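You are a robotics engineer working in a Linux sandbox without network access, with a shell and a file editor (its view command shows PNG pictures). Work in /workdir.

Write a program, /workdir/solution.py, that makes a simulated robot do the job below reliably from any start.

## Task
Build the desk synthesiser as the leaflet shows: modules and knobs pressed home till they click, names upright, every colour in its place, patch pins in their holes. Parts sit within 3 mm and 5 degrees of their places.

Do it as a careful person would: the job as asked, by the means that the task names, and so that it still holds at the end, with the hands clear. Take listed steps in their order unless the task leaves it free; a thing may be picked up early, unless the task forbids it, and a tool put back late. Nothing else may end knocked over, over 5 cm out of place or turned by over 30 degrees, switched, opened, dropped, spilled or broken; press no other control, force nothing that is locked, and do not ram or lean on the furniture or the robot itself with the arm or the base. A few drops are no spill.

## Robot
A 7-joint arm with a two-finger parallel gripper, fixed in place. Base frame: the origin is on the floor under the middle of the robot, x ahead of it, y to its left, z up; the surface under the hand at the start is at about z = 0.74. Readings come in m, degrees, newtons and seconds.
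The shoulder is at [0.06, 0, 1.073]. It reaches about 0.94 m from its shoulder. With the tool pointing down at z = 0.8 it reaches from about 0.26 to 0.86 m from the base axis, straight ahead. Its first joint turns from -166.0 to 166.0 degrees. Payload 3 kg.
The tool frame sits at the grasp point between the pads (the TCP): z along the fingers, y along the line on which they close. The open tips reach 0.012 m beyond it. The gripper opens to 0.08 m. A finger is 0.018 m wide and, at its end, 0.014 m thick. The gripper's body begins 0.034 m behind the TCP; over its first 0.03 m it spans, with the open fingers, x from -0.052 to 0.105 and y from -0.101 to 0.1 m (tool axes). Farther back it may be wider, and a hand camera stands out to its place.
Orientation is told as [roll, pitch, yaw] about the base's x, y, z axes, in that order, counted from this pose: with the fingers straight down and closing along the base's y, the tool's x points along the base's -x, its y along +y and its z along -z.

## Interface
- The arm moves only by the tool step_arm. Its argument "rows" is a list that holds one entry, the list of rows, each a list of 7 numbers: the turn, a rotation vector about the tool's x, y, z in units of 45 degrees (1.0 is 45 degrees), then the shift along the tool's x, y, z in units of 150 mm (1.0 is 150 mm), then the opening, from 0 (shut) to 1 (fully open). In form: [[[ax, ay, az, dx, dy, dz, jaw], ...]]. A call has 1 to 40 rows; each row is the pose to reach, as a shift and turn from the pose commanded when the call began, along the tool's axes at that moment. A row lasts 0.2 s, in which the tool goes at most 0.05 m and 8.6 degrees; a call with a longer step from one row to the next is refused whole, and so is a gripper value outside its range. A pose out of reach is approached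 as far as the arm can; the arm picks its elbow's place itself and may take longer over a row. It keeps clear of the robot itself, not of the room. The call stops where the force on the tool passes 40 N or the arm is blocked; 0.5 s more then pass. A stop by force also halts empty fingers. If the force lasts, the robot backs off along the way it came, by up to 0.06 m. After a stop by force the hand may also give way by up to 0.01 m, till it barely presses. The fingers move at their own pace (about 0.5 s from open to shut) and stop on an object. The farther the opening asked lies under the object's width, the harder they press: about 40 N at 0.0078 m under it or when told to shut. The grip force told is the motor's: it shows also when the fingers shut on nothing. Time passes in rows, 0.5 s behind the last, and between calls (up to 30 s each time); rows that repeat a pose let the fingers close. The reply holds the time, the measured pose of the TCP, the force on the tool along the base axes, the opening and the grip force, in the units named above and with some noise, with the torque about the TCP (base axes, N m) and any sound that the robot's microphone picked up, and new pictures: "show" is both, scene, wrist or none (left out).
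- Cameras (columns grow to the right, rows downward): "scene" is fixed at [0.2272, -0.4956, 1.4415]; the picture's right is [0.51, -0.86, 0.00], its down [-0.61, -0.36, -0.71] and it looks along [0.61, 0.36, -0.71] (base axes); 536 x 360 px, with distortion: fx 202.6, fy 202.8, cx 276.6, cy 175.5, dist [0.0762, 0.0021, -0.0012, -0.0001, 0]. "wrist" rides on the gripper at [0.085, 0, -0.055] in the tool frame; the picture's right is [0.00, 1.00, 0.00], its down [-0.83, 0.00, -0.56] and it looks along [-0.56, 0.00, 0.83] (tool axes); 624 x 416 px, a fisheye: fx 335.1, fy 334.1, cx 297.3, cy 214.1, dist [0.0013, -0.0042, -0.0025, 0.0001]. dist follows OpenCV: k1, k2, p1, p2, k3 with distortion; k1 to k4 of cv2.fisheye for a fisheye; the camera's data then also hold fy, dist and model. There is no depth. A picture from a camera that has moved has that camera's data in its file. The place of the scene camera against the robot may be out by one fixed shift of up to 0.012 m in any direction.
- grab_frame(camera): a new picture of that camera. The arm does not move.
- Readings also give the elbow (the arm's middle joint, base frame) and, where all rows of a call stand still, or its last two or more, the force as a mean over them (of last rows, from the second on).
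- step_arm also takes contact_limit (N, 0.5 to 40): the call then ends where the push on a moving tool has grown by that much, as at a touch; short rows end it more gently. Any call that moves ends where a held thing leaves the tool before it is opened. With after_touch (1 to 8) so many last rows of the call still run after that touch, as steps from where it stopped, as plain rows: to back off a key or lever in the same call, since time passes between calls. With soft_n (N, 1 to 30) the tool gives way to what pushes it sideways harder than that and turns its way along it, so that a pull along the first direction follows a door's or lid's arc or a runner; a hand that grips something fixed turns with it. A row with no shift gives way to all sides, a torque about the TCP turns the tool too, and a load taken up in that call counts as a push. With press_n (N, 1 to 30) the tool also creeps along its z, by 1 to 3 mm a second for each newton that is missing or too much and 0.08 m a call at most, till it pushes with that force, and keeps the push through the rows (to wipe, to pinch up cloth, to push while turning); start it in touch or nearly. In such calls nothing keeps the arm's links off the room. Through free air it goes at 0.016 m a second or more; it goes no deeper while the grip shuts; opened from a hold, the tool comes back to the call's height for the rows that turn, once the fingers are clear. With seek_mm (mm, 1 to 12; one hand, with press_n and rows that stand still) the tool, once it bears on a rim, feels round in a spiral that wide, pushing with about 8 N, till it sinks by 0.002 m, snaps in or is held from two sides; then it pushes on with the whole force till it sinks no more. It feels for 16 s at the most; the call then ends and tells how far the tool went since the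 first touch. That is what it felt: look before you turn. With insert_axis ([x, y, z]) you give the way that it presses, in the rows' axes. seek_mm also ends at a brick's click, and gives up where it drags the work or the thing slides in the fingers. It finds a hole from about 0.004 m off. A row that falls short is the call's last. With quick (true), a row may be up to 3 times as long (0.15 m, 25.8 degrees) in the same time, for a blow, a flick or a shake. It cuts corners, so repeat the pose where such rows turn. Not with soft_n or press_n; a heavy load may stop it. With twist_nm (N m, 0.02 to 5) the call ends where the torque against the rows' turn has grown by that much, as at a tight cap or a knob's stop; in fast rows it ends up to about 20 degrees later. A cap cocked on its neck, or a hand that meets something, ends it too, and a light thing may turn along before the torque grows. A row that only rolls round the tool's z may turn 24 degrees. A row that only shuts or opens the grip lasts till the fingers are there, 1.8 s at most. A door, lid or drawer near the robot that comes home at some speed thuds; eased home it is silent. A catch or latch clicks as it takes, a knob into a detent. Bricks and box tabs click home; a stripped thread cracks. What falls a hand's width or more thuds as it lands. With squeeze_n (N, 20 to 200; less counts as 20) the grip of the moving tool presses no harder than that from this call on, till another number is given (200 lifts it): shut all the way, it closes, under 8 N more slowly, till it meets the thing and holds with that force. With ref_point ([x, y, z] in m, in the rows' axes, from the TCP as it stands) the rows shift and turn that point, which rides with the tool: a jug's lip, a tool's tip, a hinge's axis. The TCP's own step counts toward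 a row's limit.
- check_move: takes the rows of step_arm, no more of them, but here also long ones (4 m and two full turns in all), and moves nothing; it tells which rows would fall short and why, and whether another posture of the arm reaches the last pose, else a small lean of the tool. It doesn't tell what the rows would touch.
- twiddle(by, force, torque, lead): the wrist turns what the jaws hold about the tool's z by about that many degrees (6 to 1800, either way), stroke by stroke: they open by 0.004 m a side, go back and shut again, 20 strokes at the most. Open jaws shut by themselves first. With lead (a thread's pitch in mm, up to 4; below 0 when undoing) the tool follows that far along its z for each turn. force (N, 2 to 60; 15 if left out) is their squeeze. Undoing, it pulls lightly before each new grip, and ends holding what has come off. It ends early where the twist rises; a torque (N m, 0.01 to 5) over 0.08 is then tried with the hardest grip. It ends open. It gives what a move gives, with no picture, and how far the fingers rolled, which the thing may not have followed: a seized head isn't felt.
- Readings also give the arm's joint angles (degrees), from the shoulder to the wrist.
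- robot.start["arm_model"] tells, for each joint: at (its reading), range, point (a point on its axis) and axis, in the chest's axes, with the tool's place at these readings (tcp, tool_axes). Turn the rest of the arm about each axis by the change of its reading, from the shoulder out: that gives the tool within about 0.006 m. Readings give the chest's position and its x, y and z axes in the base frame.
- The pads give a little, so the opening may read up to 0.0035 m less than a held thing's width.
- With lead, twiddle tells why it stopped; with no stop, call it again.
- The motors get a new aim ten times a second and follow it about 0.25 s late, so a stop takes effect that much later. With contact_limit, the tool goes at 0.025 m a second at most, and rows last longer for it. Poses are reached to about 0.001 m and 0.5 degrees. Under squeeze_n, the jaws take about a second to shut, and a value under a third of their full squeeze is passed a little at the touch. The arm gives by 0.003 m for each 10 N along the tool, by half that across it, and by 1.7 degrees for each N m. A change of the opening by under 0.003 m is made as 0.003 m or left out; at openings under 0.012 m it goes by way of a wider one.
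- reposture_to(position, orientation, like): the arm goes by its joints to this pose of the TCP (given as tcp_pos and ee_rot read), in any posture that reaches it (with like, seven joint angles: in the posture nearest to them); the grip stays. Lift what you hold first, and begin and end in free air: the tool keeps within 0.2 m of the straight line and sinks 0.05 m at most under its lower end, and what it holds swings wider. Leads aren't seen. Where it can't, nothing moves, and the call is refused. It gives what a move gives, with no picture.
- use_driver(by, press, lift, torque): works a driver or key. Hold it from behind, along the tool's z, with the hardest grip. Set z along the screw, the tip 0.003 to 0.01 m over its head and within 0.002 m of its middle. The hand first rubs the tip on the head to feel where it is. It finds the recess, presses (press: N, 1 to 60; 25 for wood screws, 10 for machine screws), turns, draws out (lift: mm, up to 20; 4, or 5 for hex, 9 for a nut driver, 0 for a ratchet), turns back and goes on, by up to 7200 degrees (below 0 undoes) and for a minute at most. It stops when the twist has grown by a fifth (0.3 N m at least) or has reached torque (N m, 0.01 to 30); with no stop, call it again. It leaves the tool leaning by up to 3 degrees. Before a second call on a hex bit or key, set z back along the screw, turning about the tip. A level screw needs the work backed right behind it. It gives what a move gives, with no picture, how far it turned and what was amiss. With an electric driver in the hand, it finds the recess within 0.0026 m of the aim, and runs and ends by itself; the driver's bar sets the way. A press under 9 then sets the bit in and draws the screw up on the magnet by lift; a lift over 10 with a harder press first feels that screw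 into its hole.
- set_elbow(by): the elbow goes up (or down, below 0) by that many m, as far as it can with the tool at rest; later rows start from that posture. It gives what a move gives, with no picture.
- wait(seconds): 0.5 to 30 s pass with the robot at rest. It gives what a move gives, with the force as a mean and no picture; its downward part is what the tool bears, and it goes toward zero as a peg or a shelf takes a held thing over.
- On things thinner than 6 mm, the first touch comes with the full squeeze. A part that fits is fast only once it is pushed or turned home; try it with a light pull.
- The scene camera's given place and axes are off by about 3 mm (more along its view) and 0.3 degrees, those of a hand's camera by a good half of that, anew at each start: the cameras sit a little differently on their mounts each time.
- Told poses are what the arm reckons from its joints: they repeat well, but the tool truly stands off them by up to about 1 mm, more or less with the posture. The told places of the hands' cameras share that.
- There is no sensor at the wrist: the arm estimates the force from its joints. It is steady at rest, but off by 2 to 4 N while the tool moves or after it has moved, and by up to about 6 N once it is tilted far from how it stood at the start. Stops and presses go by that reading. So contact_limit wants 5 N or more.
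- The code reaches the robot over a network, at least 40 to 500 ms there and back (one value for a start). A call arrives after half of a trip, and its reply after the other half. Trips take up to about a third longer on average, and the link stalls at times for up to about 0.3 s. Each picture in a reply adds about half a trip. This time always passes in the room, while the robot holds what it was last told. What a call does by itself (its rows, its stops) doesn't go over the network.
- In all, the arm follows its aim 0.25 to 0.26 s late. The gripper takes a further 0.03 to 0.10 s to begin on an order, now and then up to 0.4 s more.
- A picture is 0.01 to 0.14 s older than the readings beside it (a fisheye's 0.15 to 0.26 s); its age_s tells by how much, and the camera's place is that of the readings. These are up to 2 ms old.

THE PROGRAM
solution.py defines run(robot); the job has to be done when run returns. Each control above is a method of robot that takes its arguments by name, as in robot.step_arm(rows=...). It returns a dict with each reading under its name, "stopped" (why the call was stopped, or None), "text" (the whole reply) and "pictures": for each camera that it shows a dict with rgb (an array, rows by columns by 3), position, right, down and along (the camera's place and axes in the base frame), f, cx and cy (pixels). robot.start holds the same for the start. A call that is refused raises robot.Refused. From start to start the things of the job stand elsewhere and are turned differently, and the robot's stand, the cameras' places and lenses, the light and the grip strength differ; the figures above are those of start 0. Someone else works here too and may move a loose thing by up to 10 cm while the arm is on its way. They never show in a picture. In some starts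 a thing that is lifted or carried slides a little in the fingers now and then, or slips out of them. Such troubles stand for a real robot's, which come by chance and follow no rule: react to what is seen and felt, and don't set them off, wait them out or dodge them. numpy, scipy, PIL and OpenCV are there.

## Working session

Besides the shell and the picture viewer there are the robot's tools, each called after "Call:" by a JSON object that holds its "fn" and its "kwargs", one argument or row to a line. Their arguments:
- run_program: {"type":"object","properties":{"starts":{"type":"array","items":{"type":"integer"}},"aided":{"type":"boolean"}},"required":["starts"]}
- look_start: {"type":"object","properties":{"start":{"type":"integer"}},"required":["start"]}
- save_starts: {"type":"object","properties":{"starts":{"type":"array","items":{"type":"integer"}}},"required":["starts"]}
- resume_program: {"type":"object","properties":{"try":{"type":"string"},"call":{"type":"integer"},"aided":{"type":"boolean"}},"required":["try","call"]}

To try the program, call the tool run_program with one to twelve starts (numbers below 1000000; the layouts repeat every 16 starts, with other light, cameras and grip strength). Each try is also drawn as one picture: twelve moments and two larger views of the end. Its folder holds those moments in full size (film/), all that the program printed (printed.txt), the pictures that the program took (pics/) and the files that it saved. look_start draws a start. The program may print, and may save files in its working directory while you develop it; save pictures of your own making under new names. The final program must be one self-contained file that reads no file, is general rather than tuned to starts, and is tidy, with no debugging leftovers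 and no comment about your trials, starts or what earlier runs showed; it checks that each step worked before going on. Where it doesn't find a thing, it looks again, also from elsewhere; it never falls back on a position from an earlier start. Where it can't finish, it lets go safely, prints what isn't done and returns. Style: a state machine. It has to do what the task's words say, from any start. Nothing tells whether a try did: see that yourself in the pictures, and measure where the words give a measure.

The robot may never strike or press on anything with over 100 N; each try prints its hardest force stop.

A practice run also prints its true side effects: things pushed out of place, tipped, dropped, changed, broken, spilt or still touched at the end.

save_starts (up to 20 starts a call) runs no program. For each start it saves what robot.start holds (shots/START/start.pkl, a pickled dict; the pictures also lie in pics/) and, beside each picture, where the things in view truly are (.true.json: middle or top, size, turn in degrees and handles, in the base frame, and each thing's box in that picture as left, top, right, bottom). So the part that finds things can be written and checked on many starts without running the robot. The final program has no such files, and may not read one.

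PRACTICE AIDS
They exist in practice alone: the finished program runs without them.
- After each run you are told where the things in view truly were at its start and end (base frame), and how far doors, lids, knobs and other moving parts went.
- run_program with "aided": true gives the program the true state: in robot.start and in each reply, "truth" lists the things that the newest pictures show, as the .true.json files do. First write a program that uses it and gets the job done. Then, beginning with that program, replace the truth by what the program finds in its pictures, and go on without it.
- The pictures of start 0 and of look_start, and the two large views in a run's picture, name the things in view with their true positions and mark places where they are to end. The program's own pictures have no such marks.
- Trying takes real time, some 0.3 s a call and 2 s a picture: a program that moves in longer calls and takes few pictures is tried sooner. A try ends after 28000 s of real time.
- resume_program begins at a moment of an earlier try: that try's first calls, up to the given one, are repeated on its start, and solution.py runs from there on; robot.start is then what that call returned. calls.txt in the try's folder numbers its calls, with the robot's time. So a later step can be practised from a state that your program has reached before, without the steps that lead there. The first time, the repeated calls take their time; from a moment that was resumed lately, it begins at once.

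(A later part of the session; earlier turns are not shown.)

View /workdir/v/a.png

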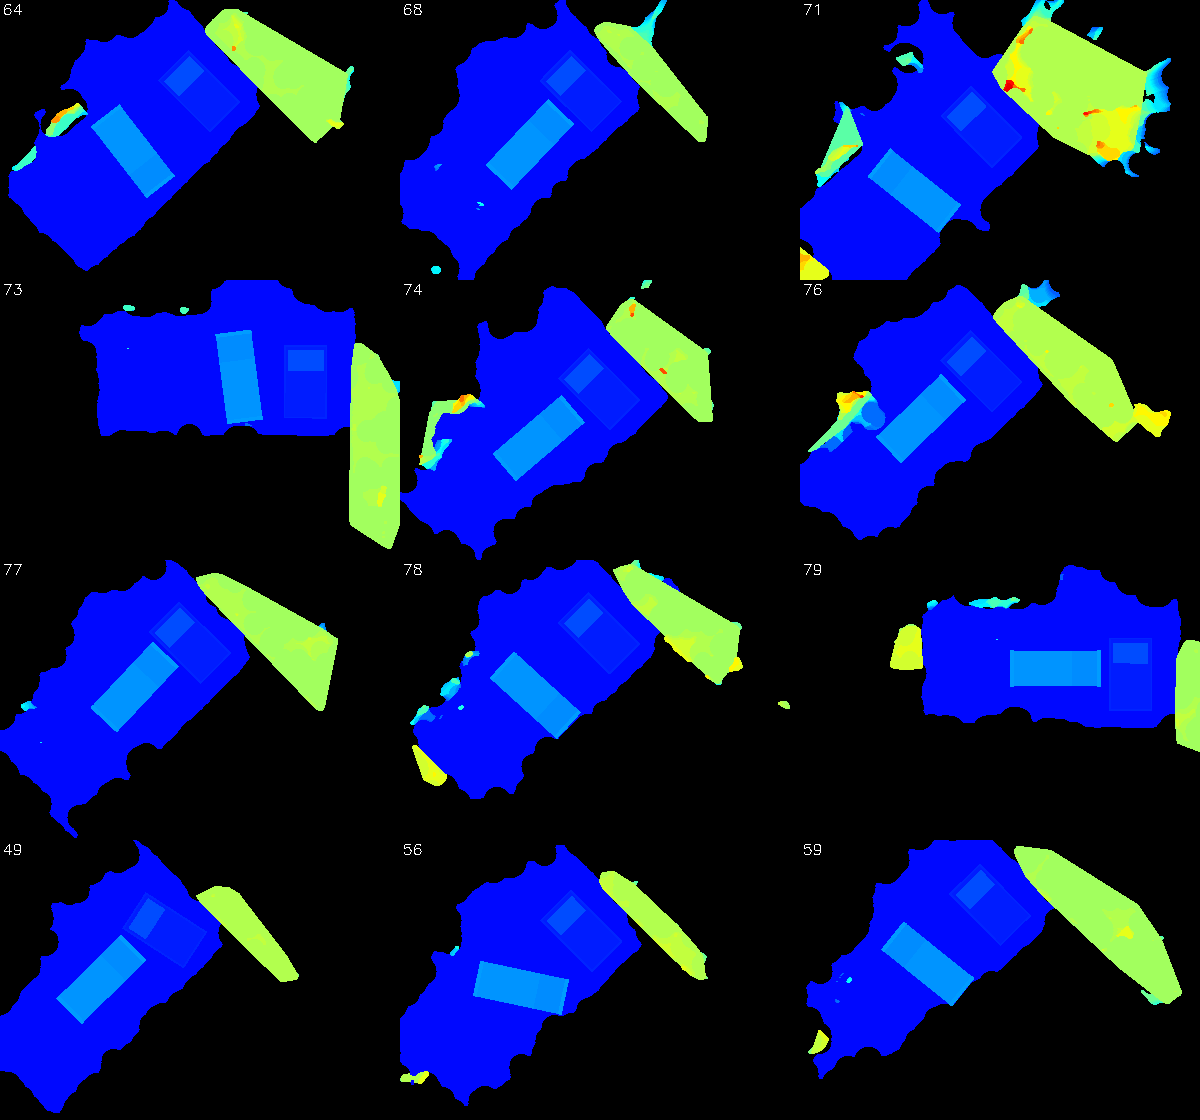

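```bash
cd /workdir; wc -l src/*; cat src/10_base* src/20_arm*
```

```text
  133 src/10_base.py
  224 src/20_arm.py
  309 src/30_view.py
  221 src/35_parts.py
  266 src/40_room.py
  237 src/45_plan.py
  236 src/48_hand.py
  373 src/50_job.py
 1999 total
"""Builds the desk synthesiser: modules into the case, knobs onto the shafts, pins into the holes.

Lengths are in metres and angles in degrees. The case's frame has x toward the patch panel and
y toward the end where the names stand; a module's frame has y toward its name.
"""
import itertools
import math
from dataclasses import dataclass, replace

import cv2
import numpy as np
from scipy import ndimage
from scipy.optimize import least_squares
from scipy.spatial.transform import Rotation

UP = np.array([0.0, 0.0, 1.0])

# The leaflet: modules from left to right with their upper and lower knobs, then the pins.
MODULES = (('oscillator', 'silver', ('red', 'black')),
           ('filter', 'blue', ('cream', 'black')),
           ('envelope', 'orange', ('black', 'cream')),
           ('echo', 'green', ('cream', 'red')),
           ('output', 'black', ('red',)))
PINS = (('red', 'A1'), ('red', 'C2'), ('yellow', 'B3'), ('yellow', 'D4'),
        ('green', 'D1'), ('green', 'A4'))

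# Heights above the floor.
DESK = 0.740
BOARD = DESK + 0.006
RIM = DESK + 0.009
BLOCK = DESK + 0.021
PATCH_PANEL = DESK + 0.040
MODULE_PANEL = DESK + 0.042

# Sizes of the parts, and the places in the case's frame.
CASE_HALF = np.array([0.180, 0.070])
MODULE_HALF = np.array([0.0225, 0.064])
MODULE_HEIGHT = 0.028
TAB_HALF = np.array([0.0045, 0.011])
TAB_HEIGHT = 0.018
SHAFTS = (0.034, -0.034)
BAYS = -0.141 + 0.0455 * np.arange(5)
HOLES = np.array([(0.088 + 0.022 * column, 0.022 - 0.022 * row)
                  for column in range(4) for row in range(4)])
TRAY_HALF = np.array([0.085, 0.145])
RIM_WIDTH = 0.0035
BLOCK_HALF = np.array([0.070, 0.040])
BLOCK_Y = 0.085
BLOCK_HOLES = np.array([(x, BLOCK_Y + y) for x in (-0.05, 0.0, 0.05) for y in (-0.025, 0.025)])
RADIUS = {'knob': 0.008, 'pin': 0.006}
LENGTH = {'knob': 0.017, 'pin': 0.020}
TIP_RADIUS = 0.0023
TIP_LENGTH = 0.013

FULL_OPENING = 0.08
STRAIGHT_ELBOW = 34.0
LINK_RADIUS = 0.062

# The hand camera's place and line of sight in the tool's frame.
CAMERA = np.array([0.085, 0.0, -0.055])
SIGHT = np.array([-0.562, 0.0, 0.827])


def unit(v):
    return v / np.maximum(np.linalg.norm(v, axis=-1, keepdims=True), 1e-12)


def wrap(angle):
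    return (angle + 180.0) % 360.0 - 180.0


def bearing(v):
    return np.degrees(np.arctan2(v[..., 1], v[..., 0]))


def heading(yaw, rise=0.0):
    """Unit vectors at these bearings, rising by so many degrees."""
    yaw, rise = np.broadcast_arrays(np.radians(yaw), np.radians(rise))
    return np.stack([np.cos(yaw) * np.cos(rise), np.sin(yaw) * np.cos(rise), np.sin(rise)], -1)


def tool_axes(yaw, tilt):
    """The tool's axes as columns; it closes level, and a tilt above 0 lifts the camera's side."""
    yaw, tilt = np.broadcast_arrays(yaw, tilt)
    return np.stack([-heading(yaw, -tilt), heading(yaw + 90.0), heading(yaw, -90.0 - tilt)], -1)


def lattice(*axes):
    """All combinations of the values, one to a row."""
    return np.stack(np.meshgrid(*axes, indexing='ij'), -1).reshape(-1, len(axes))


def outline(half, step):
    """Points round a rectangle and their outward normals."""
    points, normals = [], []
    for axis, sign in itertools.product((0, 1), (-1, 1)):
        side = half[1 - axis]
        along = np.linspace(-side, side, max(2, int(2 * side / step)) + 2)[1:-1]
        points.append(np.insert(along[:, None], axis, sign * half[axis], 1))
        normals.append(np.tile(sign * np.eye(2)[axis], (len(along), 1)))
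    return np.concatenate(points), np.concatenate(normals)


def spread(poses, points):
    """Flat points of a thing's frame in the room, for poses given as rows of x, y, z, yaw."""
    poses = np.asarray(poses, float)[..., None, :]
    points = np.asarray(points, float)
    return (poses[..., :3] + points[..., :1] * heading(poses[..., 3])
            + points[..., 1:2] * heading(poses[..., 3] + 90.0))


@dataclass
class Frame:
    """A flat thing's middle, at the height of its face, and its turn."""
    x: float
    y: float
    z: float
    yaw: float

    @property
    def row(self):
        return np.array([self.x, self.y, self.z, self.yaw])

    def at(self, x=0.0, y=0.0, z=None):
        point = spread(self.row, [(x, y)])[0]
        return point if z is None else np.append(point[:2], z)

    def local(self, points):
        offset = np.asarray(points)[..., :2] - (self.x, self.y)
        return np.stack([offset @ heading(self.yaw)[:2], offset @ heading(self.yaw + 90.0)[:2]], -1)

    def covers(self, points, half):
        return (np.abs(self.local(points)) <= half).all(-1)


# ----------------------------------------------------------------------------------- the arm

@dataclass
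class Pose:
    """The tool's place, yaw and tilt."""
    place: np.ndarray
    yaw: float
    tilt: float

    @property
    def axes(self):
        return tool_axes(self.yaw, self.tilt)

    def moved(self, shift):
        return replace(self, place=self.place + shift)

    def resembles(self, other):
        return (np.linalg.norm(self.place - other.place) < 0.012 and abs(wrap(self.yaw - other.yaw)) < 20
                and abs(self.tilt - other.tilt) < 12)

    def at_height(self, z):
        return replace(self, place=np.append(self.place[:2], z))


class Kinematics:
    """The arm as seven turns about the axes given in the arm model."""

    def __init__(self, start):
        model = start['arm_model']
        origin, chest = np.array(start['chest position']), np.array(start['chest axes']).T
        self.zero = np.radians(model['at'])
        self.limits = np.radians(model['range']).T
        self.points = origin + np.array(model['point']) @ chest.T
        self.axes = unit(np.array(model['axis']) @ chest.T)
        self.tcp = origin + chest @ np.array(model['tcp'])
        self.tool = Rotation.from_matrix(chest @ np.array(model['tool_axes']).T).as_matrix()
        self.shoulder = self.points[0]

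    def azimuth(self, places):
        return bearing(places - self.shoulder)

    def radius(self, places):
        return np.linalg.norm((places - self.shoulder)[..., :2], axis=-1)

    def roll(self, places, yaws):
        """About the last joint's angle for this yaw of the tool."""
        middle = np.degrees(self.limits[:, 6].mean())
        return middle + wrap(self.azimuth(places) - yaws - middle)

    def forward(self, joints):
        """Tool place, tool axes, joint points and joint axes for a batch of postures."""
        turn, shift = np.tile(np.eye(3), (len(joints), 1, 1)), np.zeros((len(joints), 3))
        points, axes = np.empty((2, len(joints), 7, 3))
        for i, axis in enumerate(self.axes):
            points[:, i], axes[:, i] = turn @ self.points[i] + shift, turn @ axis
            turn = turn @ Rotation.from_rotvec(np.outer(joints[:, i] - self.zero[i], axis)).as_matrix()
            shift = points[:, i] - turn @ self.points[i]
        return turn @ self.tcp + shift, turn @ self.tool, points, axes

    def links(self, joints):
        """For each posture, the middles of balls that stand for the wrist and the forearm."""
        tcp, axes, points, pivots = self.forward(joints)
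        wrist, side, back = points[:, 5], pivots[:, 5], unit(points[:, 3] - points[:, 5])
        balls = [tcp - length * axes[:, :, 2] for length in (0.15, 0.21, 0.27)]
        balls += [wrist + aside * side + behind * back for aside, behind in (
            (-0.01, 0.0), (0.04, 0.0), (0.085, 0.0), (0.065, 0.07), (0.055, 0.14), (0.02, 0.21), (0.0, 0.3))]
        return np.stack(balls, 1)

    def solve(self, places, axes, joints, steps=25):
        """Postures for these tool poses near the given ones, and the degrees they have to spare."""
        for step in range(steps + 1):
            at, now, points, pivots = self.forward(joints)
            turn = Rotation.from_matrix(axes @ now.transpose(0, 2, 1)).as_rotvec()
            miss = np.concatenate([places - at, 0.25 * turn], 1)
            size = np.linalg.norm(miss, axis=1)
            if step == steps or size.max() < 2e-4:
                break
            rates = np.concatenate([np.cross(pivots, at[:, None] - points), 0.25 * pivots], 2)
            damped = rates.transpose(0, 2, 1) @ rates + (1e-4 + 0.1 * size ** 2)[:, None, None] * np.eye(6)
            joints = np.clip(joints + (rates @ np.linalg.solve(damped, miss[..., None]))[..., 0], *self.limits)
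        spare = np.degrees(np.minimum(joints - self.limits[0], self.limits[1] - joints).min(1))
        spare = np.minimum(spare, np.degrees(joints[:, 3]) - STRAIGHT_ELBOW)
        return joints, np.where(size < 1e-3, spare, -1.0)

    def posture(self, places, yaws, tilts):
        """Postures with the elbow up for these tool poses, and the degrees they have to spare."""
        seeds = np.tile([0.0, 25.0, 0.0, 110.0, 0.0, 45.0, 0.0], (len(places), 1))
        seeds[:, 0], seeds[:, 6] = self.azimuth(places), self.roll(places, yaws)
        return self.solve(places, tool_axes(yaws, tilts), np.clip(np.radians(seeds), *self.limits))

    def posture_for(self, pose):
        return self.posture(pose.place[None], np.array([pose.yaw]), np.array([pose.tilt]))[0][0]

    def follow(self, joints, poses):
        """The postures in which the arm runs through these poses from this one; None if it can't."""
        postures = [joints[None]]
        for pose in poses:
            after, spare = self.solve(pose.place[None], pose.axes[None], postures[-1], steps=8)
            if spare[0] < 1.0 or np.abs(after - postures[-1]).max() > 0.6:
                return None
            postures.append(after)
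        return np.concatenate(postures)


class Slipped(Exception):
    """The held thing has left the fingers."""


class Hindered(Exception):
    """A move could not be made as planned."""


class Arm:
    """Moves the tool in the base frame and keeps the latest readings."""

    def __init__(self, robot):
        self.robot = robot
        self.kinematics = Kinematics(robot.start)
        self.reply = robot.start
        self.opening = FULL_OPENING
        self.held_width = None
        self.clicks = self.pops = 0

    @property
    def place(self):
        return np.array(self.reply['tcp_pos'])

    @property
    def axes(self):
        return Rotation.from_euler('xyz', self.reply['ee_rot'], degrees=True).as_matrix() @ tool_axes(0.0, 0.0)

    @property
    def pose(self):
        yaw = float(bearing(self.axes[:, 1])) - 90.0
        return Pose(self.place, yaw, math.degrees(math.atan2(-self.axes[:, 2] @ heading(yaw), -self.axes[2, 2])))

    @property
    def joints(self):
        return np.radians(self.reply['joint angles'])

    @property
    def width(self):
        return self.reply['grip_width']

    def call(self, control, **arguments):
        """Uses one of the robot's controls, listens for latches and notices a lost hold."""
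        try:
            self.reply = control(**arguments)
        except self.robot.Refused as refusal:
            raise Hindered(str(refusal)) from None
        sounds = ' '.join(text for text in self.reply['text'].split('\n') if text.startswith('heard'))
        self.pops += sounds.count('pop')
        self.clicks += sounds.count('snap') + sounds.count('click') - sounds.count('pop')
        if self.held_width is not None and self.width < min(0.004, self.held_width / 2):
            self.held_width = None
            raise Slipped()

    def send(self, steps, show='none', **options):
        """One call of step_arm with these turns and shifts; whether it ran to its end."""
        rows = [[*map(float, step), self.opening / FULL_OPENING] for step in steps]
        self.call(self.robot.step_arm, rows=[rows], show=show, **options)
        return not self.reply['stopped'] and 'out of reach' not in self.reply['text']

    def run(self, poses, show='none', **options):
        """Runs through poses that lie a row apart; whether the tool came to the last."""
        for first in range(0, len(poses), 40):
            place, axes = self.place, self.axes
            steps = [np.append(Rotation.from_matrix(axes.T @ pose.axes).as_rotvec() / (np.pi / 4),
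                               (pose.place - place) @ axes / 0.15) for pose in poses[first:first + 40]]
            if not self.send(steps, show if first + 40 >= len(poses) else 'none', **options):
                return False
        return True

    def go(self, goal, step=0.02, **options):
        """Goes straight to a pose nearby."""
        start = self.pose
        goal = replace(goal, yaw=start.yaw + wrap(goal.yaw - start.yaw))
        return self.run(line(start, goal, step), **options)

    def feel_to(self, goal):
        """Goes slowly to the pose, or as far as the first touch; the height that is still missing."""
        self.go(goal, step=0.005, contact_limit=8.0)
        return self.place[2] - goal.place[2]

    def rise(self, height):
        return self.go(self.pose.moved(height * UP), step=0.012)

    def rest(self, rows=1, **options):
        return self.send(np.zeros((rows, 6)), **options)

    def open_to(self, opening):
        self.held_width = None
        self.opening = min(opening, FULL_OPENING)
        self.rest(2)

    def shut(self):
        self.opening = 0.0
        self.rest(3)

    def press(self, force, rows=6, **options):
        """Presses straight down and then takes most of the load off again."""
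        self.rest(rows, press_n=force, insert_axis=[float(-z) for z in self.axes[2]], **options)
        self.ease()

    def ease(self):
        excess = self.reply['wrist_force'][2] - 6.0
        if excess > 4.0:
            self.send([np.append(np.zeros(3), 0.00022 * excess * self.axes[2] / 0.15)])

    def reposture(self, goal):
        """Goes to the pose by the joints, into the posture with the elbow up."""
        angles = Rotation.from_matrix(goal.axes @ tool_axes(0.0, 0.0)).as_euler('xyz', degrees=True)
        self.call(self.robot.reposture_to, position=goal.place.tolist(), orientation=angles.tolist(),
                  like=np.degrees(self.kinematics.posture_for(goal)).tolist())


def line(start, goal, step):
    """Poses a row apart from start to goal."""
    shift, turn, lean = goal.place - start.place, goal.yaw - start.yaw, goal.tilt - start.tilt
    count = max(1, math.ceil(np.linalg.norm(shift) / step), math.ceil(math.hypot(turn, lean) / 8.0))
    return [Pose(start.place + share * shift, start.yaw + share * turn, start.tilt + share * lean)
            for share in np.arange(1, count + 1) / count]
```

```bash
cd /workdir; cat src/30_view* src/35_parts*
```

```text
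# ---------------------------------------------------------------------------------- pictures

class View:
    """A picture of the hand camera, with its lens and its corrected place."""

    def __init__(self, picture, opening):
        self.told = picture
        self.focal = np.array([picture['f'], picture['fy']])
        self.middle = np.array([picture['cx'], picture['cy']])
        self.lens = np.append(picture['dist'][::-1], 1.0)
        self.rgb = picture['rgb']
        self.log = np.log(self.blurred(0.7) + 6.0)
        self.relief = shades(self.blurred(0.6) + 8.0) * np.float32([1.5, 1.5, 5])
        self.tints = {}
        self.correct(np.zeros(6))
        self.clear = self.unhidden(opening)

    def blurred(self, pixels):
        return cv2.GaussianBlur(np.float32(self.rgb), (0, 0), pixels)

    def tint(self, colour):
        return self.tints[colour] / np.float32(255)

    def correct(self, mount):
        """Applies the camera's shift and turn on its mount, given in its own axes."""
        axes = np.column_stack([self.told[name] for name in ('right', 'down', 'along')])
        self.position = self.told['position'] + axes @ mount[:3]
        self.axes = axes @ Rotation.from_rotvec(mount[3:]).as_matrix()

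    def balance(self, white):
        """Rates every pixel for every colour, taking this log colour as that of the patch panel."""
        red, light, blue = np.moveaxis(self.log - np.float32(white), -1, 0)
        a, b = red - light, light - blue
        warmth, hue = 0.56 * a + 0.83 * b, 0.83 * a - 0.56 * b
        plain = ramp(np.abs(hue), 0.25, 0.12) * ramp(warmth, -0.4, -0.27)
        paleness = light - 2.5 * np.maximum(warmth, -0.05)
        around = cv2.medianBlur(np.uint8(np.clip(200 + 60 * paleness, 0, 255)), 61) / 60 - 200 / 60
        tints = {
            'red': ramp(a - 0.7 * np.maximum(b, 0), 0.25, 0.45),
            'green': ramp(0.3 * b - a, 0.1, 0.25) * ramp(b, -0.1, 0.05),
            'yellow': ramp(b - 1.5 * a, 0.12, 0.3) * ramp(a, -0.2, -0.05),
            'blue': ramp(-b, 0.22, 0.35) * ramp(a - b, -0.25, -0.05),
            'orange': ramp(a, 0.36, 0.47) * ramp(b, 0.3, 0.45),
            'black': ramp(-light - 5 * np.maximum(warmth, -0.03), 0.5, 0.9) * plain,
            'silver': ramp(warmth, 0.07, 0.01) * ramp(light, -1.0, -0.7) * plain,
            'cream': (ramp(paleness - around.astype(np.float32), 0.05, 0.25) * plain
                      * ramp(warmth, 0.24, 0.14) * ramp(light + 3 * warmth, -0.9, -0.55))}
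        self.tints = {colour: np.uint8(np.rint(255 * tint)) for colour, tint in tints.items()}

    def unhidden(self, opening):
        """Marks the pixels that show neither the hand nor the rim of the lens."""
        rows, columns = np.indices(self.rgb.shape[:2])
        radius = np.hypot(columns - self.middle[0], rows - self.middle[1]) / self.focal[0]
        clear = ((radius < 1.0) & (rows < self.middle[1] + 0.48 * self.focal[1])).astype(np.uint8)
        clear[[0, 1, -2, -1]] = clear[:, [0, 1, -2, -1]] = 0
        camera_axes = np.column_stack([(0, 1, 0), np.cross(SIGHT, (0, 1, 0)), SIGHT])
        for side in (-1, 1):
            corners = np.concatenate([lattice((-0.013, 0.013), (-0.003, 0.018), (0.015, -0.01)),
                                      lattice((-0.014, 0.014), (0.0, 0.032), (-0.02, -0.04))])
            corners[:, 1] = side * (corners[:, 1] + opening / 2)
            pixels = self.through_lens((corners - CAMERA) @ camera_axes)
            cv2.fillConvexPoly(clear, cv2.convexHull(pixels.astype(np.int32)), 0)
        return clear

    def through_lens(self, rays):
        across = np.hypot(rays[..., 0], rays[..., 1]) + 1e-12
        angle = np.arctan2(across, rays[..., 2])
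        scale = angle * np.polyval(self.lens, angle ** 2) / across
        return rays[..., :2] * scale[..., None] * self.focal + self.middle

    def project(self, points):
        return self.through_lens((points - self.position) @ self.axes)

    def on_level(self, pixels, z):
        """Where the rays through these pixels meet the height z."""
        flat = (np.asarray(pixels, float) - self.middle) / self.focal
        radius = np.linalg.norm(flat, axis=-1, keepdims=True)
        angle = radius / np.polyval(self.lens, radius ** 2)
        rays = np.concatenate([unit(flat) * np.sin(angle), np.cos(angle)], -1) @ self.axes.T
        return self.position + rays * (z - self.position[2]) / np.minimum(rays[..., 2:], -0.05)

    def sees(self, points):
        return sample(self.clear, self.project(points), cv2.INTER_NEAREST) > 0

    def plan(self, image, frame, half, step):
        """The image laid on the frame's plane, rows along its y, and where that is in sight."""
        x, y = plan_axes(half, step)
        pixels = self.project(spread(frame.row, np.stack(np.meshgrid(x, y), -1).reshape(-1, 2)))
        pixels = pixels.reshape(len(y), len(x), 2)
        return sample(image, pixels), sample(self.clear, pixels, cv2.INTER_NEAREST) > 0


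def sample(image, pixels, method=cv2.INTER_LINEAR):
    shape = pixels.shape[:-1]
    flat = pixels.reshape(-1, 2).astype(np.float32)
    padded = np.pad(flat, ((0, -len(flat) % 256), (0, 0))).reshape(-1, 256, 2)
    values = cv2.remap(image, padded, None, method)
    return values.reshape(-1, *image.shape[2:])[:len(flat)].reshape(*shape, *image.shape[2:])


def ramp(value, low, high):
    return np.clip((value - low) / (high - low), 0, 1)


def shades(rgb):
    """Redness, yellowness and a little of the brightness; light and shadow change them little."""
    red, green, blue = np.moveaxis(np.log(rgb + 6.0), -1, 0)
    return np.stack([red - green, green - blue, 0.2 * green], -1).astype(np.float32)


def plan_axes(half, step):
    return [step * np.arange(-round(h / step), round(h / step) + 1) for h in half]


class Drawing:
    """A plan of a thing, painted from boxes and discs, to be matched against pictures."""

    def __init__(self, half, step, ground):
        self.half, self.step = np.array(half), step
        self.x, self.y = np.meshgrid(*plan_axes(half, step))
        self.image = np.tile(np.float32(ground), (*self.x.shape, 1))

    def paint(self, depth, colour):
        share = np.clip(0.5 + depth / (1.5 * self.step), 0, 1)[..., None]
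        self.image += np.float32(share * (np.array(colour) - self.image))

    def box(self, x, y, half, colour):
        self.paint(np.minimum(half[0] - abs(self.x - x), half[1] - abs(self.y - y)), colour)

    def disc(self, x, y, radius, colour):
        self.paint(radius - np.hypot(self.x - x, self.y - y), colour)

    def match(self, view, frame, half, turns):
        """The best match in the view round the frame, as its score and its pose."""
        blur = 0.4 * self.step * view.focal[0] / np.linalg.norm(view.position - frame.at())
        plan, seen = view.plan(view.blurred(blur), frame, half, self.step)
        plan, pattern = shades(plan), shades(self.image)
        best = (0.0, frame)
        if seen.mean() < 0.2:
            return best
        mean = plan[seen].mean(0)
        plan[~seen] = mean
        size = plan.shape[1::-1]
        middle = (np.array(size) - 1) / 2
        for turn in turns:
            turned = cv2.warpAffine(plan, cv2.getRotationMatrix2D(tuple(middle), float(turn), 1.0),
                                    size, borderValue=mean.tolist())
            scores = cv2.matchTemplate(turned, pattern, cv2.TM_CCOEFF_NORMED)
            _, score, _, corner = cv2.minMaxLoc(np.nan_to_num(scores))
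            if best[0] < score < 0.999:
                offset = (corner + (np.array(self.x.shape[::-1]) - 1) / 2 - middle) * self.step
                turned_frame = replace(frame, yaw=frame.yaw + turn)
                best = (score, Frame(*turned_frame.at(*offset), turned_frame.yaw))
        return best


def search(views, draw, z):
    """Poses at the height z of the thing that draw(step) paints, with scores, the best first."""
    coarse, fine = draw(0.005), draw(0.002)
    found = []
    for view in views:
        frame = Frame(*view.on_level(view.middle - (0, 30), z), 0.0)
        _, frame = coarse.match(view, frame, (0.5, 0.5), np.arange(0, 360, 5))
        found.append(fine.match(view, frame, fine.half + 0.03, np.arange(-4, 5)))
    return sorted(found, key=lambda item: -item[0])


def find_holes(view, frame, holes, pattern, play):
    """The holes in sight within play of their expected places: their numbers and pixels."""
    grey = view.rgb.mean(2, dtype=np.float32)
    image = cv2.GaussianBlur(pattern.image, (0, 0), 1.2)
    numbers, pixels = [], []
    for number, hole in enumerate(holes):
        about = Frame(*frame.at(*hole), frame.yaw)
        plan, seen = view.plan(grey, about, pattern.half + play, pattern.step)
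        scores = cv2.matchTemplate(plan, image, cv2.TM_CCOEFF_NORMED)
        _, score, _, (x, y) = cv2.minMaxLoc(scores)
        if score > 0.7 and seen.all() and 0 < min(x, y) and max(x, y) < len(scores) - 1:
            peak = np.array([x + vertex(scores[y, x - 1:x + 2]), y + vertex(scores[y - 1:y + 2, x])])
            numbers.append(number)
            pixels.append(view.project(about.at(*(peak - (len(scores) - 1) / 2) * pattern.step)))
    return numbers, np.reshape(pixels, (-1, 2))


def vertex(three):
    return 0.5 * (three[0] - three[2]) / min(three[0] - 2 * three[1] + three[2], -1e-9)


def fit_holes(views, frame, holes, pattern, play, mount=None):
    """Fits the frame, and the camera's mount if given, to its holes; None if too few agree."""
    sightings = [(view, *find_holes(view, frame, holes, pattern, play)) for view in views]
    sightings = [sighting for sighting in sightings if len(sighting[1]) >= 2 + len(holes) // 4]
    if len(sightings) < (1 if mount is None else 3):
        return None

    def misses(x):
        pose = frame.row + (*x[:2] / 1000, 0, x[2])
        doubts = []
        if mount is not None:
            pose[2] += x[3] / 1000
            doubts = [x[3:] / (1, 3, 3, 3, 6, 6, 6)]
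            for view in views:
                view.correct(x[4:] / 1000)
        return np.concatenate([(view.project(spread(pose, holes[numbers])) - pixels).ravel()
                               for view, numbers, pixels in sightings] + doubts)

    first = np.zeros(3) if mount is None else np.append(np.zeros(4), 1000 * mount)
    best = least_squares(misses, first, loss='soft_l1', f_scale=0.5).x
    if np.median(np.abs(misses(best))) > 1.2:
        return None
    if mount is not None:
        mount[:] = best[4:] / 1000
    return Frame(*(frame.row + (*best[:2] / 1000, 0, best[2])))


def edge_score(views, points, normals, slack, weights=1.0):
    """How sharply the pictures change across these points; one score for each row of points."""
    total, count = 0.0, 0.0
    for view in views:
        pixel = np.linalg.norm(points.reshape(-1, 3)[0] - view.position) / view.focal[0]
        step = normals * (pixel + slack)
        outside, inside = view.project(points + step), view.project(points - step)
        change = np.linalg.norm(sample(view.relief, outside) - sample(view.relief, inside), axis=-1)
        seen = sample(view.clear, outside, cv2.INTER_NEAREST) * weights
        total = total + (seen * change / (change + 0.25)).sum(-1)
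        count = count + seen.sum(-1)
    return total / (count + 0.05 * points.shape[-2])


def tint_score(views, points, colour):
    """The share of these points that has the colour; one score for each row of points."""
    total, count = 0.0, 1e-6
    for view in views:
        pixels = view.project(points)
        seen = sample(view.clear, pixels, cv2.INTER_NEAREST)
        total = total + (seen * sample(view.tints[colour], pixels)).sum(-1) / 255
        count = count + seen.sum(-1)
    return total / count


def climb(score, start, scale, slack=0.0, rounds=9, count=150):
    """Finds the best row by scattering ever nearer round the best ones so far."""
    random = np.random.default_rng(0)
    best = np.atleast_2d(start).astype(float)
    for done in range(rounds):
        size = 3 * count if done == 0 else count
        trials = best[np.arange(size) % len(best)]
        trials = trials + 0.62 ** done * np.array(scale) * random.standard_normal(trials.shape)
        trials = np.concatenate([best, trials])
        scores = score(trials, slack * max(0.0, 1 - done / 4))
        best = trials[np.argsort(-scores)[:max(2, 14 - 2 * done)]]
    return best[0], float(scores.max())


# ---------------------------------------------------------------------- the case and the tray

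PAINT = {'silver': (170, 168, 165), 'blue': (35, 70, 140), 'orange': (200, 95, 30),
         'green': (65, 130, 70), 'black': (45, 45, 48), 'cream': (205, 195, 165),
         'oak': (160, 115, 70), 'pine': (195, 165, 120)}


def draw_case(step, fitted):
    """The case from above, with so many modules in it."""
    drawing = Drawing(CASE_HALF, step, (85, 55, 40))
    drawing.box(0, 0, (0.168, 0.080), (55, 55, 60))
    drawing.box(BAYS[2], 0, (0.115, 0.056), (110, 110, 110))
    for bay, x in enumerate(BAYS):
        if bay < fitted:
            drawing.box(x, 0, MODULE_HALF, PAINT[MODULES[bay][1]])
        else:
            drawing.box(x, 0, (0.020, 0.052), (24, 40, 24))
    drawing.box(0.116, 0, (0.052, 0.055), PAINT['cream'])
    for x, y in HOLES:
        drawing.disc(x, y, 0.004, (70, 65, 55))
    return drawing


def fit_case(views, case, play, mount=None):
    socket = Drawing((0.007, 0.007), 0.00035, (200,))
    for radius, shade in ((0.0050, 70), (0.0040, 200), (0.0026, 25)):
        socket.disc(0, 0, radius, (shade,))
    return fit_holes(views, case, HOLES, socket, play, mount)


def draw_tray(step):
    """The knobs' board from above, with the pins' block at its far end."""
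    drawing = Drawing(TRAY_HALF + 0.015, step, PAINT['oak'])
    drawing.box(0, 0, TRAY_HALF - 0.003, PAINT['pine'])
    drawing.box(0, BLOCK_Y, BLOCK_HALF, PAINT['oak'])
    for x, y in BLOCK_HOLES:
        drawing.disc(x, y, 0.003, (40, 30, 20))
    return drawing


def fit_tray(views, tray, play):
    """The tray's pose that best suits the edges in these views, with its score."""
    lines = [(outline(TRAY_HALF, 0.02), 0.0, RIM), (outline(TRAY_HALF - RIM_WIDTH, 0.02), 0.0, RIM),
             (outline(BLOCK_HALF, 0.006), BLOCK_Y, BLOCK)]
    points = np.concatenate([edge[0] + (0, y) for edge, y, _ in lines])
    normals = np.concatenate([edge[1] for edge, _, _ in lines])
    lift = np.concatenate([np.full(len(edge[0]), z - RIM) for edge, _, z in lines])[:, None] * UP

    def score(poses, slack):
        return edge_score(views, spread(poses, points) + lift, spread(poses * (0, 0, 0, 1), normals), slack)

    row, quality = climb(score, tray.row, (play, play, 0, 300 * play), slack=play / 3)
    return quality, Frame(*row)


def panel_colour(views, case):
    """The log colour of the patch panel between its holes."""
    points = spread(case.row, HOLES[[0, 1, 2, 4, 5, 6, 8, 9, 10]] + (0.011, -0.011))
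    colours = [sample(view.log, view.project(points[view.sees(points)])) for view in views
               if view.sees(points).any()]
    colours = np.concatenate(colours)
    unclipped = colours[colours.max(1) < np.log(250)]
    return np.median(unclipped if len(unclipped) > 5 else colours, 0)


# ------------------------------------------------------------------------------- the modules

def module_seeds(views, colour):
    """Rough poses of panels of this colour, with scores, the best first."""
    step = 0.004
    shape = Drawing(MODULE_HALF + 0.012, step, (-0.6,))
    shape.box(0, 0, MODULE_HALF, (1.0,))
    seeds = []
    for view in views:
        frame = Frame(*view.on_level(view.middle - (0, 30), BOARD + MODULE_HEIGHT), 0.0)
        plan, seen = view.plan(view.tint(colour), frame, (0.45, 0.45), step)
        x, y = plan_axes((0.45, 0.45), step)
        scores = []
        for yaw in range(0, 180, 10):
            kernel = np.pad(shape.image[..., 0], ((4, 4), (14, 14)))
            middle = (np.array(kernel.shape[::-1]) - 1) / 2
            kernel = cv2.warpAffine(kernel, cv2.getRotationMatrix2D(tuple(middle), -yaw, 1.0),
                                    kernel.shape[::-1])
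            scores.append(cv2.filter2D(plan * seen, -1, kernel / kernel[kernel > 0].sum()))
        best = np.max(scores, 0)
        for row, column in peaks(best, 0.3, 15):
            yaw = 10.0 * np.argmax([score[row, column] for score in scores])
            seeds.append((float(best[row, column]), Frame(*frame.at(x[column], y[row]), yaw)))
    return sorted(seeds, key=lambda item: -item[0])


def peaks(image, least, size):
    return np.argwhere((image > least) & (image == ndimage.maximum_filter(image, size)))


def fit_module(views, module, colour, play, rise=0.0):
    """The panel's pose that best suits these views, with its score; either end may be the name."""
    edge, edge_normals = outline(MODULE_HALF, 0.008)
    tab, tab_normals = outline(TAB_HALF, 0.005)
    points, normals = np.concatenate([edge, tab]), np.concatenate([edge_normals, tab_normals])
    lift = np.append(np.zeros(len(edge)), np.full(len(tab), TAB_HEIGHT))[:, None] * UP

    def score(poses, slack):
        inner, outer = (tint_score(views, spread(poses, edge + side * (0.002 + slack) * edge_normals), colour)
                        for side in (-1, 1))
        sharp = edge_score(views, spread(poses, points) + lift, spread(poses * (0, 0, 0, 1), normals), slack)
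        return 0.5 * (sharp + inner - 0.5 * outer)

    row, quality = climb(score, module.row, (play, play, rise, 700 * play), slack=play / 3, rounds=11)
    return quality, Frame(*row)


def name_lead(views, module):
    """Above 0 where the name lies at the frame's +y end and the jacks at the other, else below 0."""
    middle = lattice(np.linspace(-0.005, 0.005, 21), np.linspace(0.053, 0.059, 7))
    busy = []
    for end in (1, -1):
        points = spread(module.row, end * middle)
        busy.append(np.mean([sample(view.log, view.project(points)).mean(1).std() + 0.01
                             for view in views if view.sees(points).all()] or [np.nan]))
    return float(np.nan_to_num(np.log(busy[0] / busy[1])))


# ---------------------------------------------------------------------------- knobs and pins

KINDS = {'red': ('knob', 'pin'), 'black': ('knob',), 'cream': ('knob',),
         'yellow': ('pin',), 'green': ('pin',)}


def depth_below(kind, rise):
    """How far a knob or a pin's head reaches below its centre when its axis rises by this sine."""
    return np.abs(rise) * LENGTH[kind] / 2 + np.sqrt(np.maximum(1 - rise ** 2, 0)) * RADIUS[kind]


@dataclass(eq=False)
class Part:
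    """A knob or a pin's head, its axis toward the end that goes in; or a panel, toward its name."""
    kind: str
    colour: str
    centre: np.ndarray
    axis: np.ndarray
    quality: float = 0.0
    way_known: bool = False
    failures: int = 0

    @property
    def frame(self):
        """The frame at the centre that has its x along the axis."""
        return Frame(*self.centre, float(bearing(self.axis)))

    @property
    def standing(self):
        return abs(self.axis[2]) > 0.9

    @property
    def foot(self):
        return self.centre[2] - depth_below(self.kind, self.axis[2])

    def overlaps(self, other):
        if (self.kind == 'module') != (other.kind == 'module'):
            return False
        return np.linalg.norm(self.centre - other.centre) < (0.035 if self.kind == 'module' else 0.0095)

    def sits_like(self, other):
        return ((self.kind, self.colour) == (other.kind, other.colour) and self.axis @ other.axis > 0.99
                and np.linalg.norm(self.centre - other.centre) < 0.003)

    def bulk(self):
        """Points on the part's outside, enough to keep it clear of other things."""
        if self.kind == 'module':
            return spread(self.frame.row, outline(MODULE_HALF[::-1], 0.015)[0]) - MODULE_HEIGHT * UP
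        tip = TIP_LENGTH if self.kind == 'pin' else 0.0
        ends = self.centre + np.outer((-LENGTH[self.kind] / 2, LENGTH[self.kind] / 2 + tip), self.axis)
        return np.concatenate([ends + step for step in RADIUS[self.kind] * np.vstack([np.eye(3), -np.eye(3)])])


def cylinder_edges(view, centres, axes, radius, length):
    """A cylinder's outline and near rim as the view has them: points and outward normals."""
    toward = unit(view.position - centres)[:, None]
    axes = axes[:, None] * np.where((axes[:, None] * toward).sum(-1, keepdims=True) < 0, -1, 1)
    facing = (axes * toward).sum(-1, keepdims=True)
    side = unit(np.cross(axes, toward))
    front, along = np.cross(side, axes), np.cross(side, toward) * -1
    arc = np.radians([15, 45, 75, 105, 135, 165])[:, None]
    points, normals = [], []
    for sign in (-1, 1):
        stations = length * np.linspace(-0.35, 0.35, 4)[:, None]
        points.append(stations * axes + sign * radius * side)
        normals.append(np.repeat(sign * side, len(stations), 1))
    for end, half in ((1, 1), (-1, -1), (1, -1)):
        points.append(end * length / 2 * axes + (radius - 0.0003) * (np.cos(arc) * side - half * np.sin(arc) * front))
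        normals.append(unit(np.cos(arc) * facing * side + half * np.sin(arc) * along))
    return centres[:, None] + np.concatenate(points, 1), np.concatenate(normals, 1)


def cylinder_score(views, kind, colour, rows, slack):
    """Rates rows of x, y, z, yaw and rise as poses of a part of this kind and colour."""
    centres, axes = rows[:, :3], heading(rows[:, 3], rows[:, 4])
    scores = []
    for view in views:
        points, normals = cylinder_edges(view, centres, axes, RADIUS[kind], LENGTH[kind])
        rim, outward = points[:, :20], normals[:, :20] * (0.0015 + slack)
        inner = np.concatenate([rim - outward, (rim + centres[:, None])[:, ::2] / 2], 1)
        tint = tint_score([view], inner, colour) - 0.8 * tint_score([view], rim + outward, colour)
        weights = np.where(np.arange(points.shape[1]) < 20, 1.0, 0.5)
        scores.append(0.65 * edge_score([view], points, normals, slack, weights) + 0.35 * tint)
    return np.mean(scores, 0)


def fit_part(views, colour, seed, ground):
    """The knob or pin of this colour that best explains the views near the seed."""
    found = []
    seeds = [seed, views[0].on_level(views[0].project(seed), ground + 0.008)]
    for kind in KINDS[colour]:
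        def score(rows, slack):
            slope = np.minimum(np.abs(rows[:, 4]), np.abs(90 - rows[:, 4]))
            gap = np.abs(rows[:, 2] - depth_below(kind, np.sin(np.radians(rows[:, 4]))) - ground)
            return cylinder_score(views, kind, colour, rows, slack) - 0.001 * slope - 0.03 * ramp(gap, 0.002, 0.008)

        standing = [(*point, 0, 90) for point in seeds]
        lying = [(*point, yaw, 0) for point in seeds for yaw in range(0, 180, 15)]
        for start, scale in ((standing, (0.003, 0.003, 0.005, 0, 0)), (lying, (0.003, 0.003, 0.005, 15, 12))):
            row, quality = climb(score, start, scale, slack=0.001, count=100)
            found.append(Part(kind, colour, row[:3], heading(row[3], row[4]), quality))
    return max(found, key=lambda part: part.quality)


def part_seeds(views, frame, half):
    """Colours and rough places of the small blobs on which the views agree."""
    step = 0.002
    x, y = plan_axes(half, step)
    levels = DESK + np.array([0.008, 0.016, 0.026, 0.038, 0.052])
    colours = list(KINDS)
    blobs = []
    for z in levels:
        total, count = 0.0, 0
        for view in views:
            image = np.dstack([view.tint(colour) for colour in colours])
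            plan, seen = view.plan(image, replace(frame, z=z), half, step)
            seen = cv2.erode(seen.astype(np.uint8), np.ones((9, 9)))[..., None]
            blob = cv2.GaussianBlur(plan, (0, 0), 2.0) - 1.2 * cv2.GaussianBlur(plan, (0, 0), 8.0)
            total, count = total + seen * np.log(np.maximum(blob, 0.02)), count + seen
        blobs.append(np.exp(total / np.maximum(count, 1)) * (count >= min(2, len(views))))
    blobs = np.array(blobs)
    return [(colour, frame.at(x[column], y[row], levels[blobs[:, row, column, k].argmax()]))
            for k, colour in enumerate(colours) for row, column in peaks(blobs[..., k].max(0), 0.15, 7)]


def tip_lead(views, part):
    """Above 0 where a brass tip shows at the end that the axis points to, else below 0."""
    leads = []
    for end in (1, -1):
        stations = end * (LENGTH['pin'] / 2 + np.linspace(0.002, 0.010, 5))[:, None] * part.axis
        scores = []
        for view in views:
            side = unit(np.cross(part.axis, view.position - part.centre))
            normals = np.repeat([side, -side], len(stations), 0)
            points = part.centre + np.tile(stations, (2, 1)) + TIP_RADIUS * normals
            shifted = points + np.linspace(-0.0012, 0.0012, 7)[:, None, None] * side
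            scores.append(edge_score([view], shifted, normals, 0.0).max())
        leads.append(np.mean(scores))
    return leads[0] - leads[1]


def bore_darkness(view, part, end):
    """How much darker the middle of a knob's end is than its rim; None if it is turned away."""
    face, normal = part.centre + end * LENGTH['knob'] / 2 * part.axis, end * part.axis
    if normal @ unit(view.position - face) < 0.4 or not view.sees(face[None])[0]:
        return None
    first = unit(np.cross(normal, (0.3, 0.5, 0.8)))
    ring = heading(np.arange(0, 360, 30))[:, :2] @ np.array([first, np.cross(normal, first)])
    middle, rim = (np.median(sample(view.log, view.project(face + radius * ring)).mean(1))
                   for radius in (0.0012, 0.0052))
    return float(rim - middle)
```

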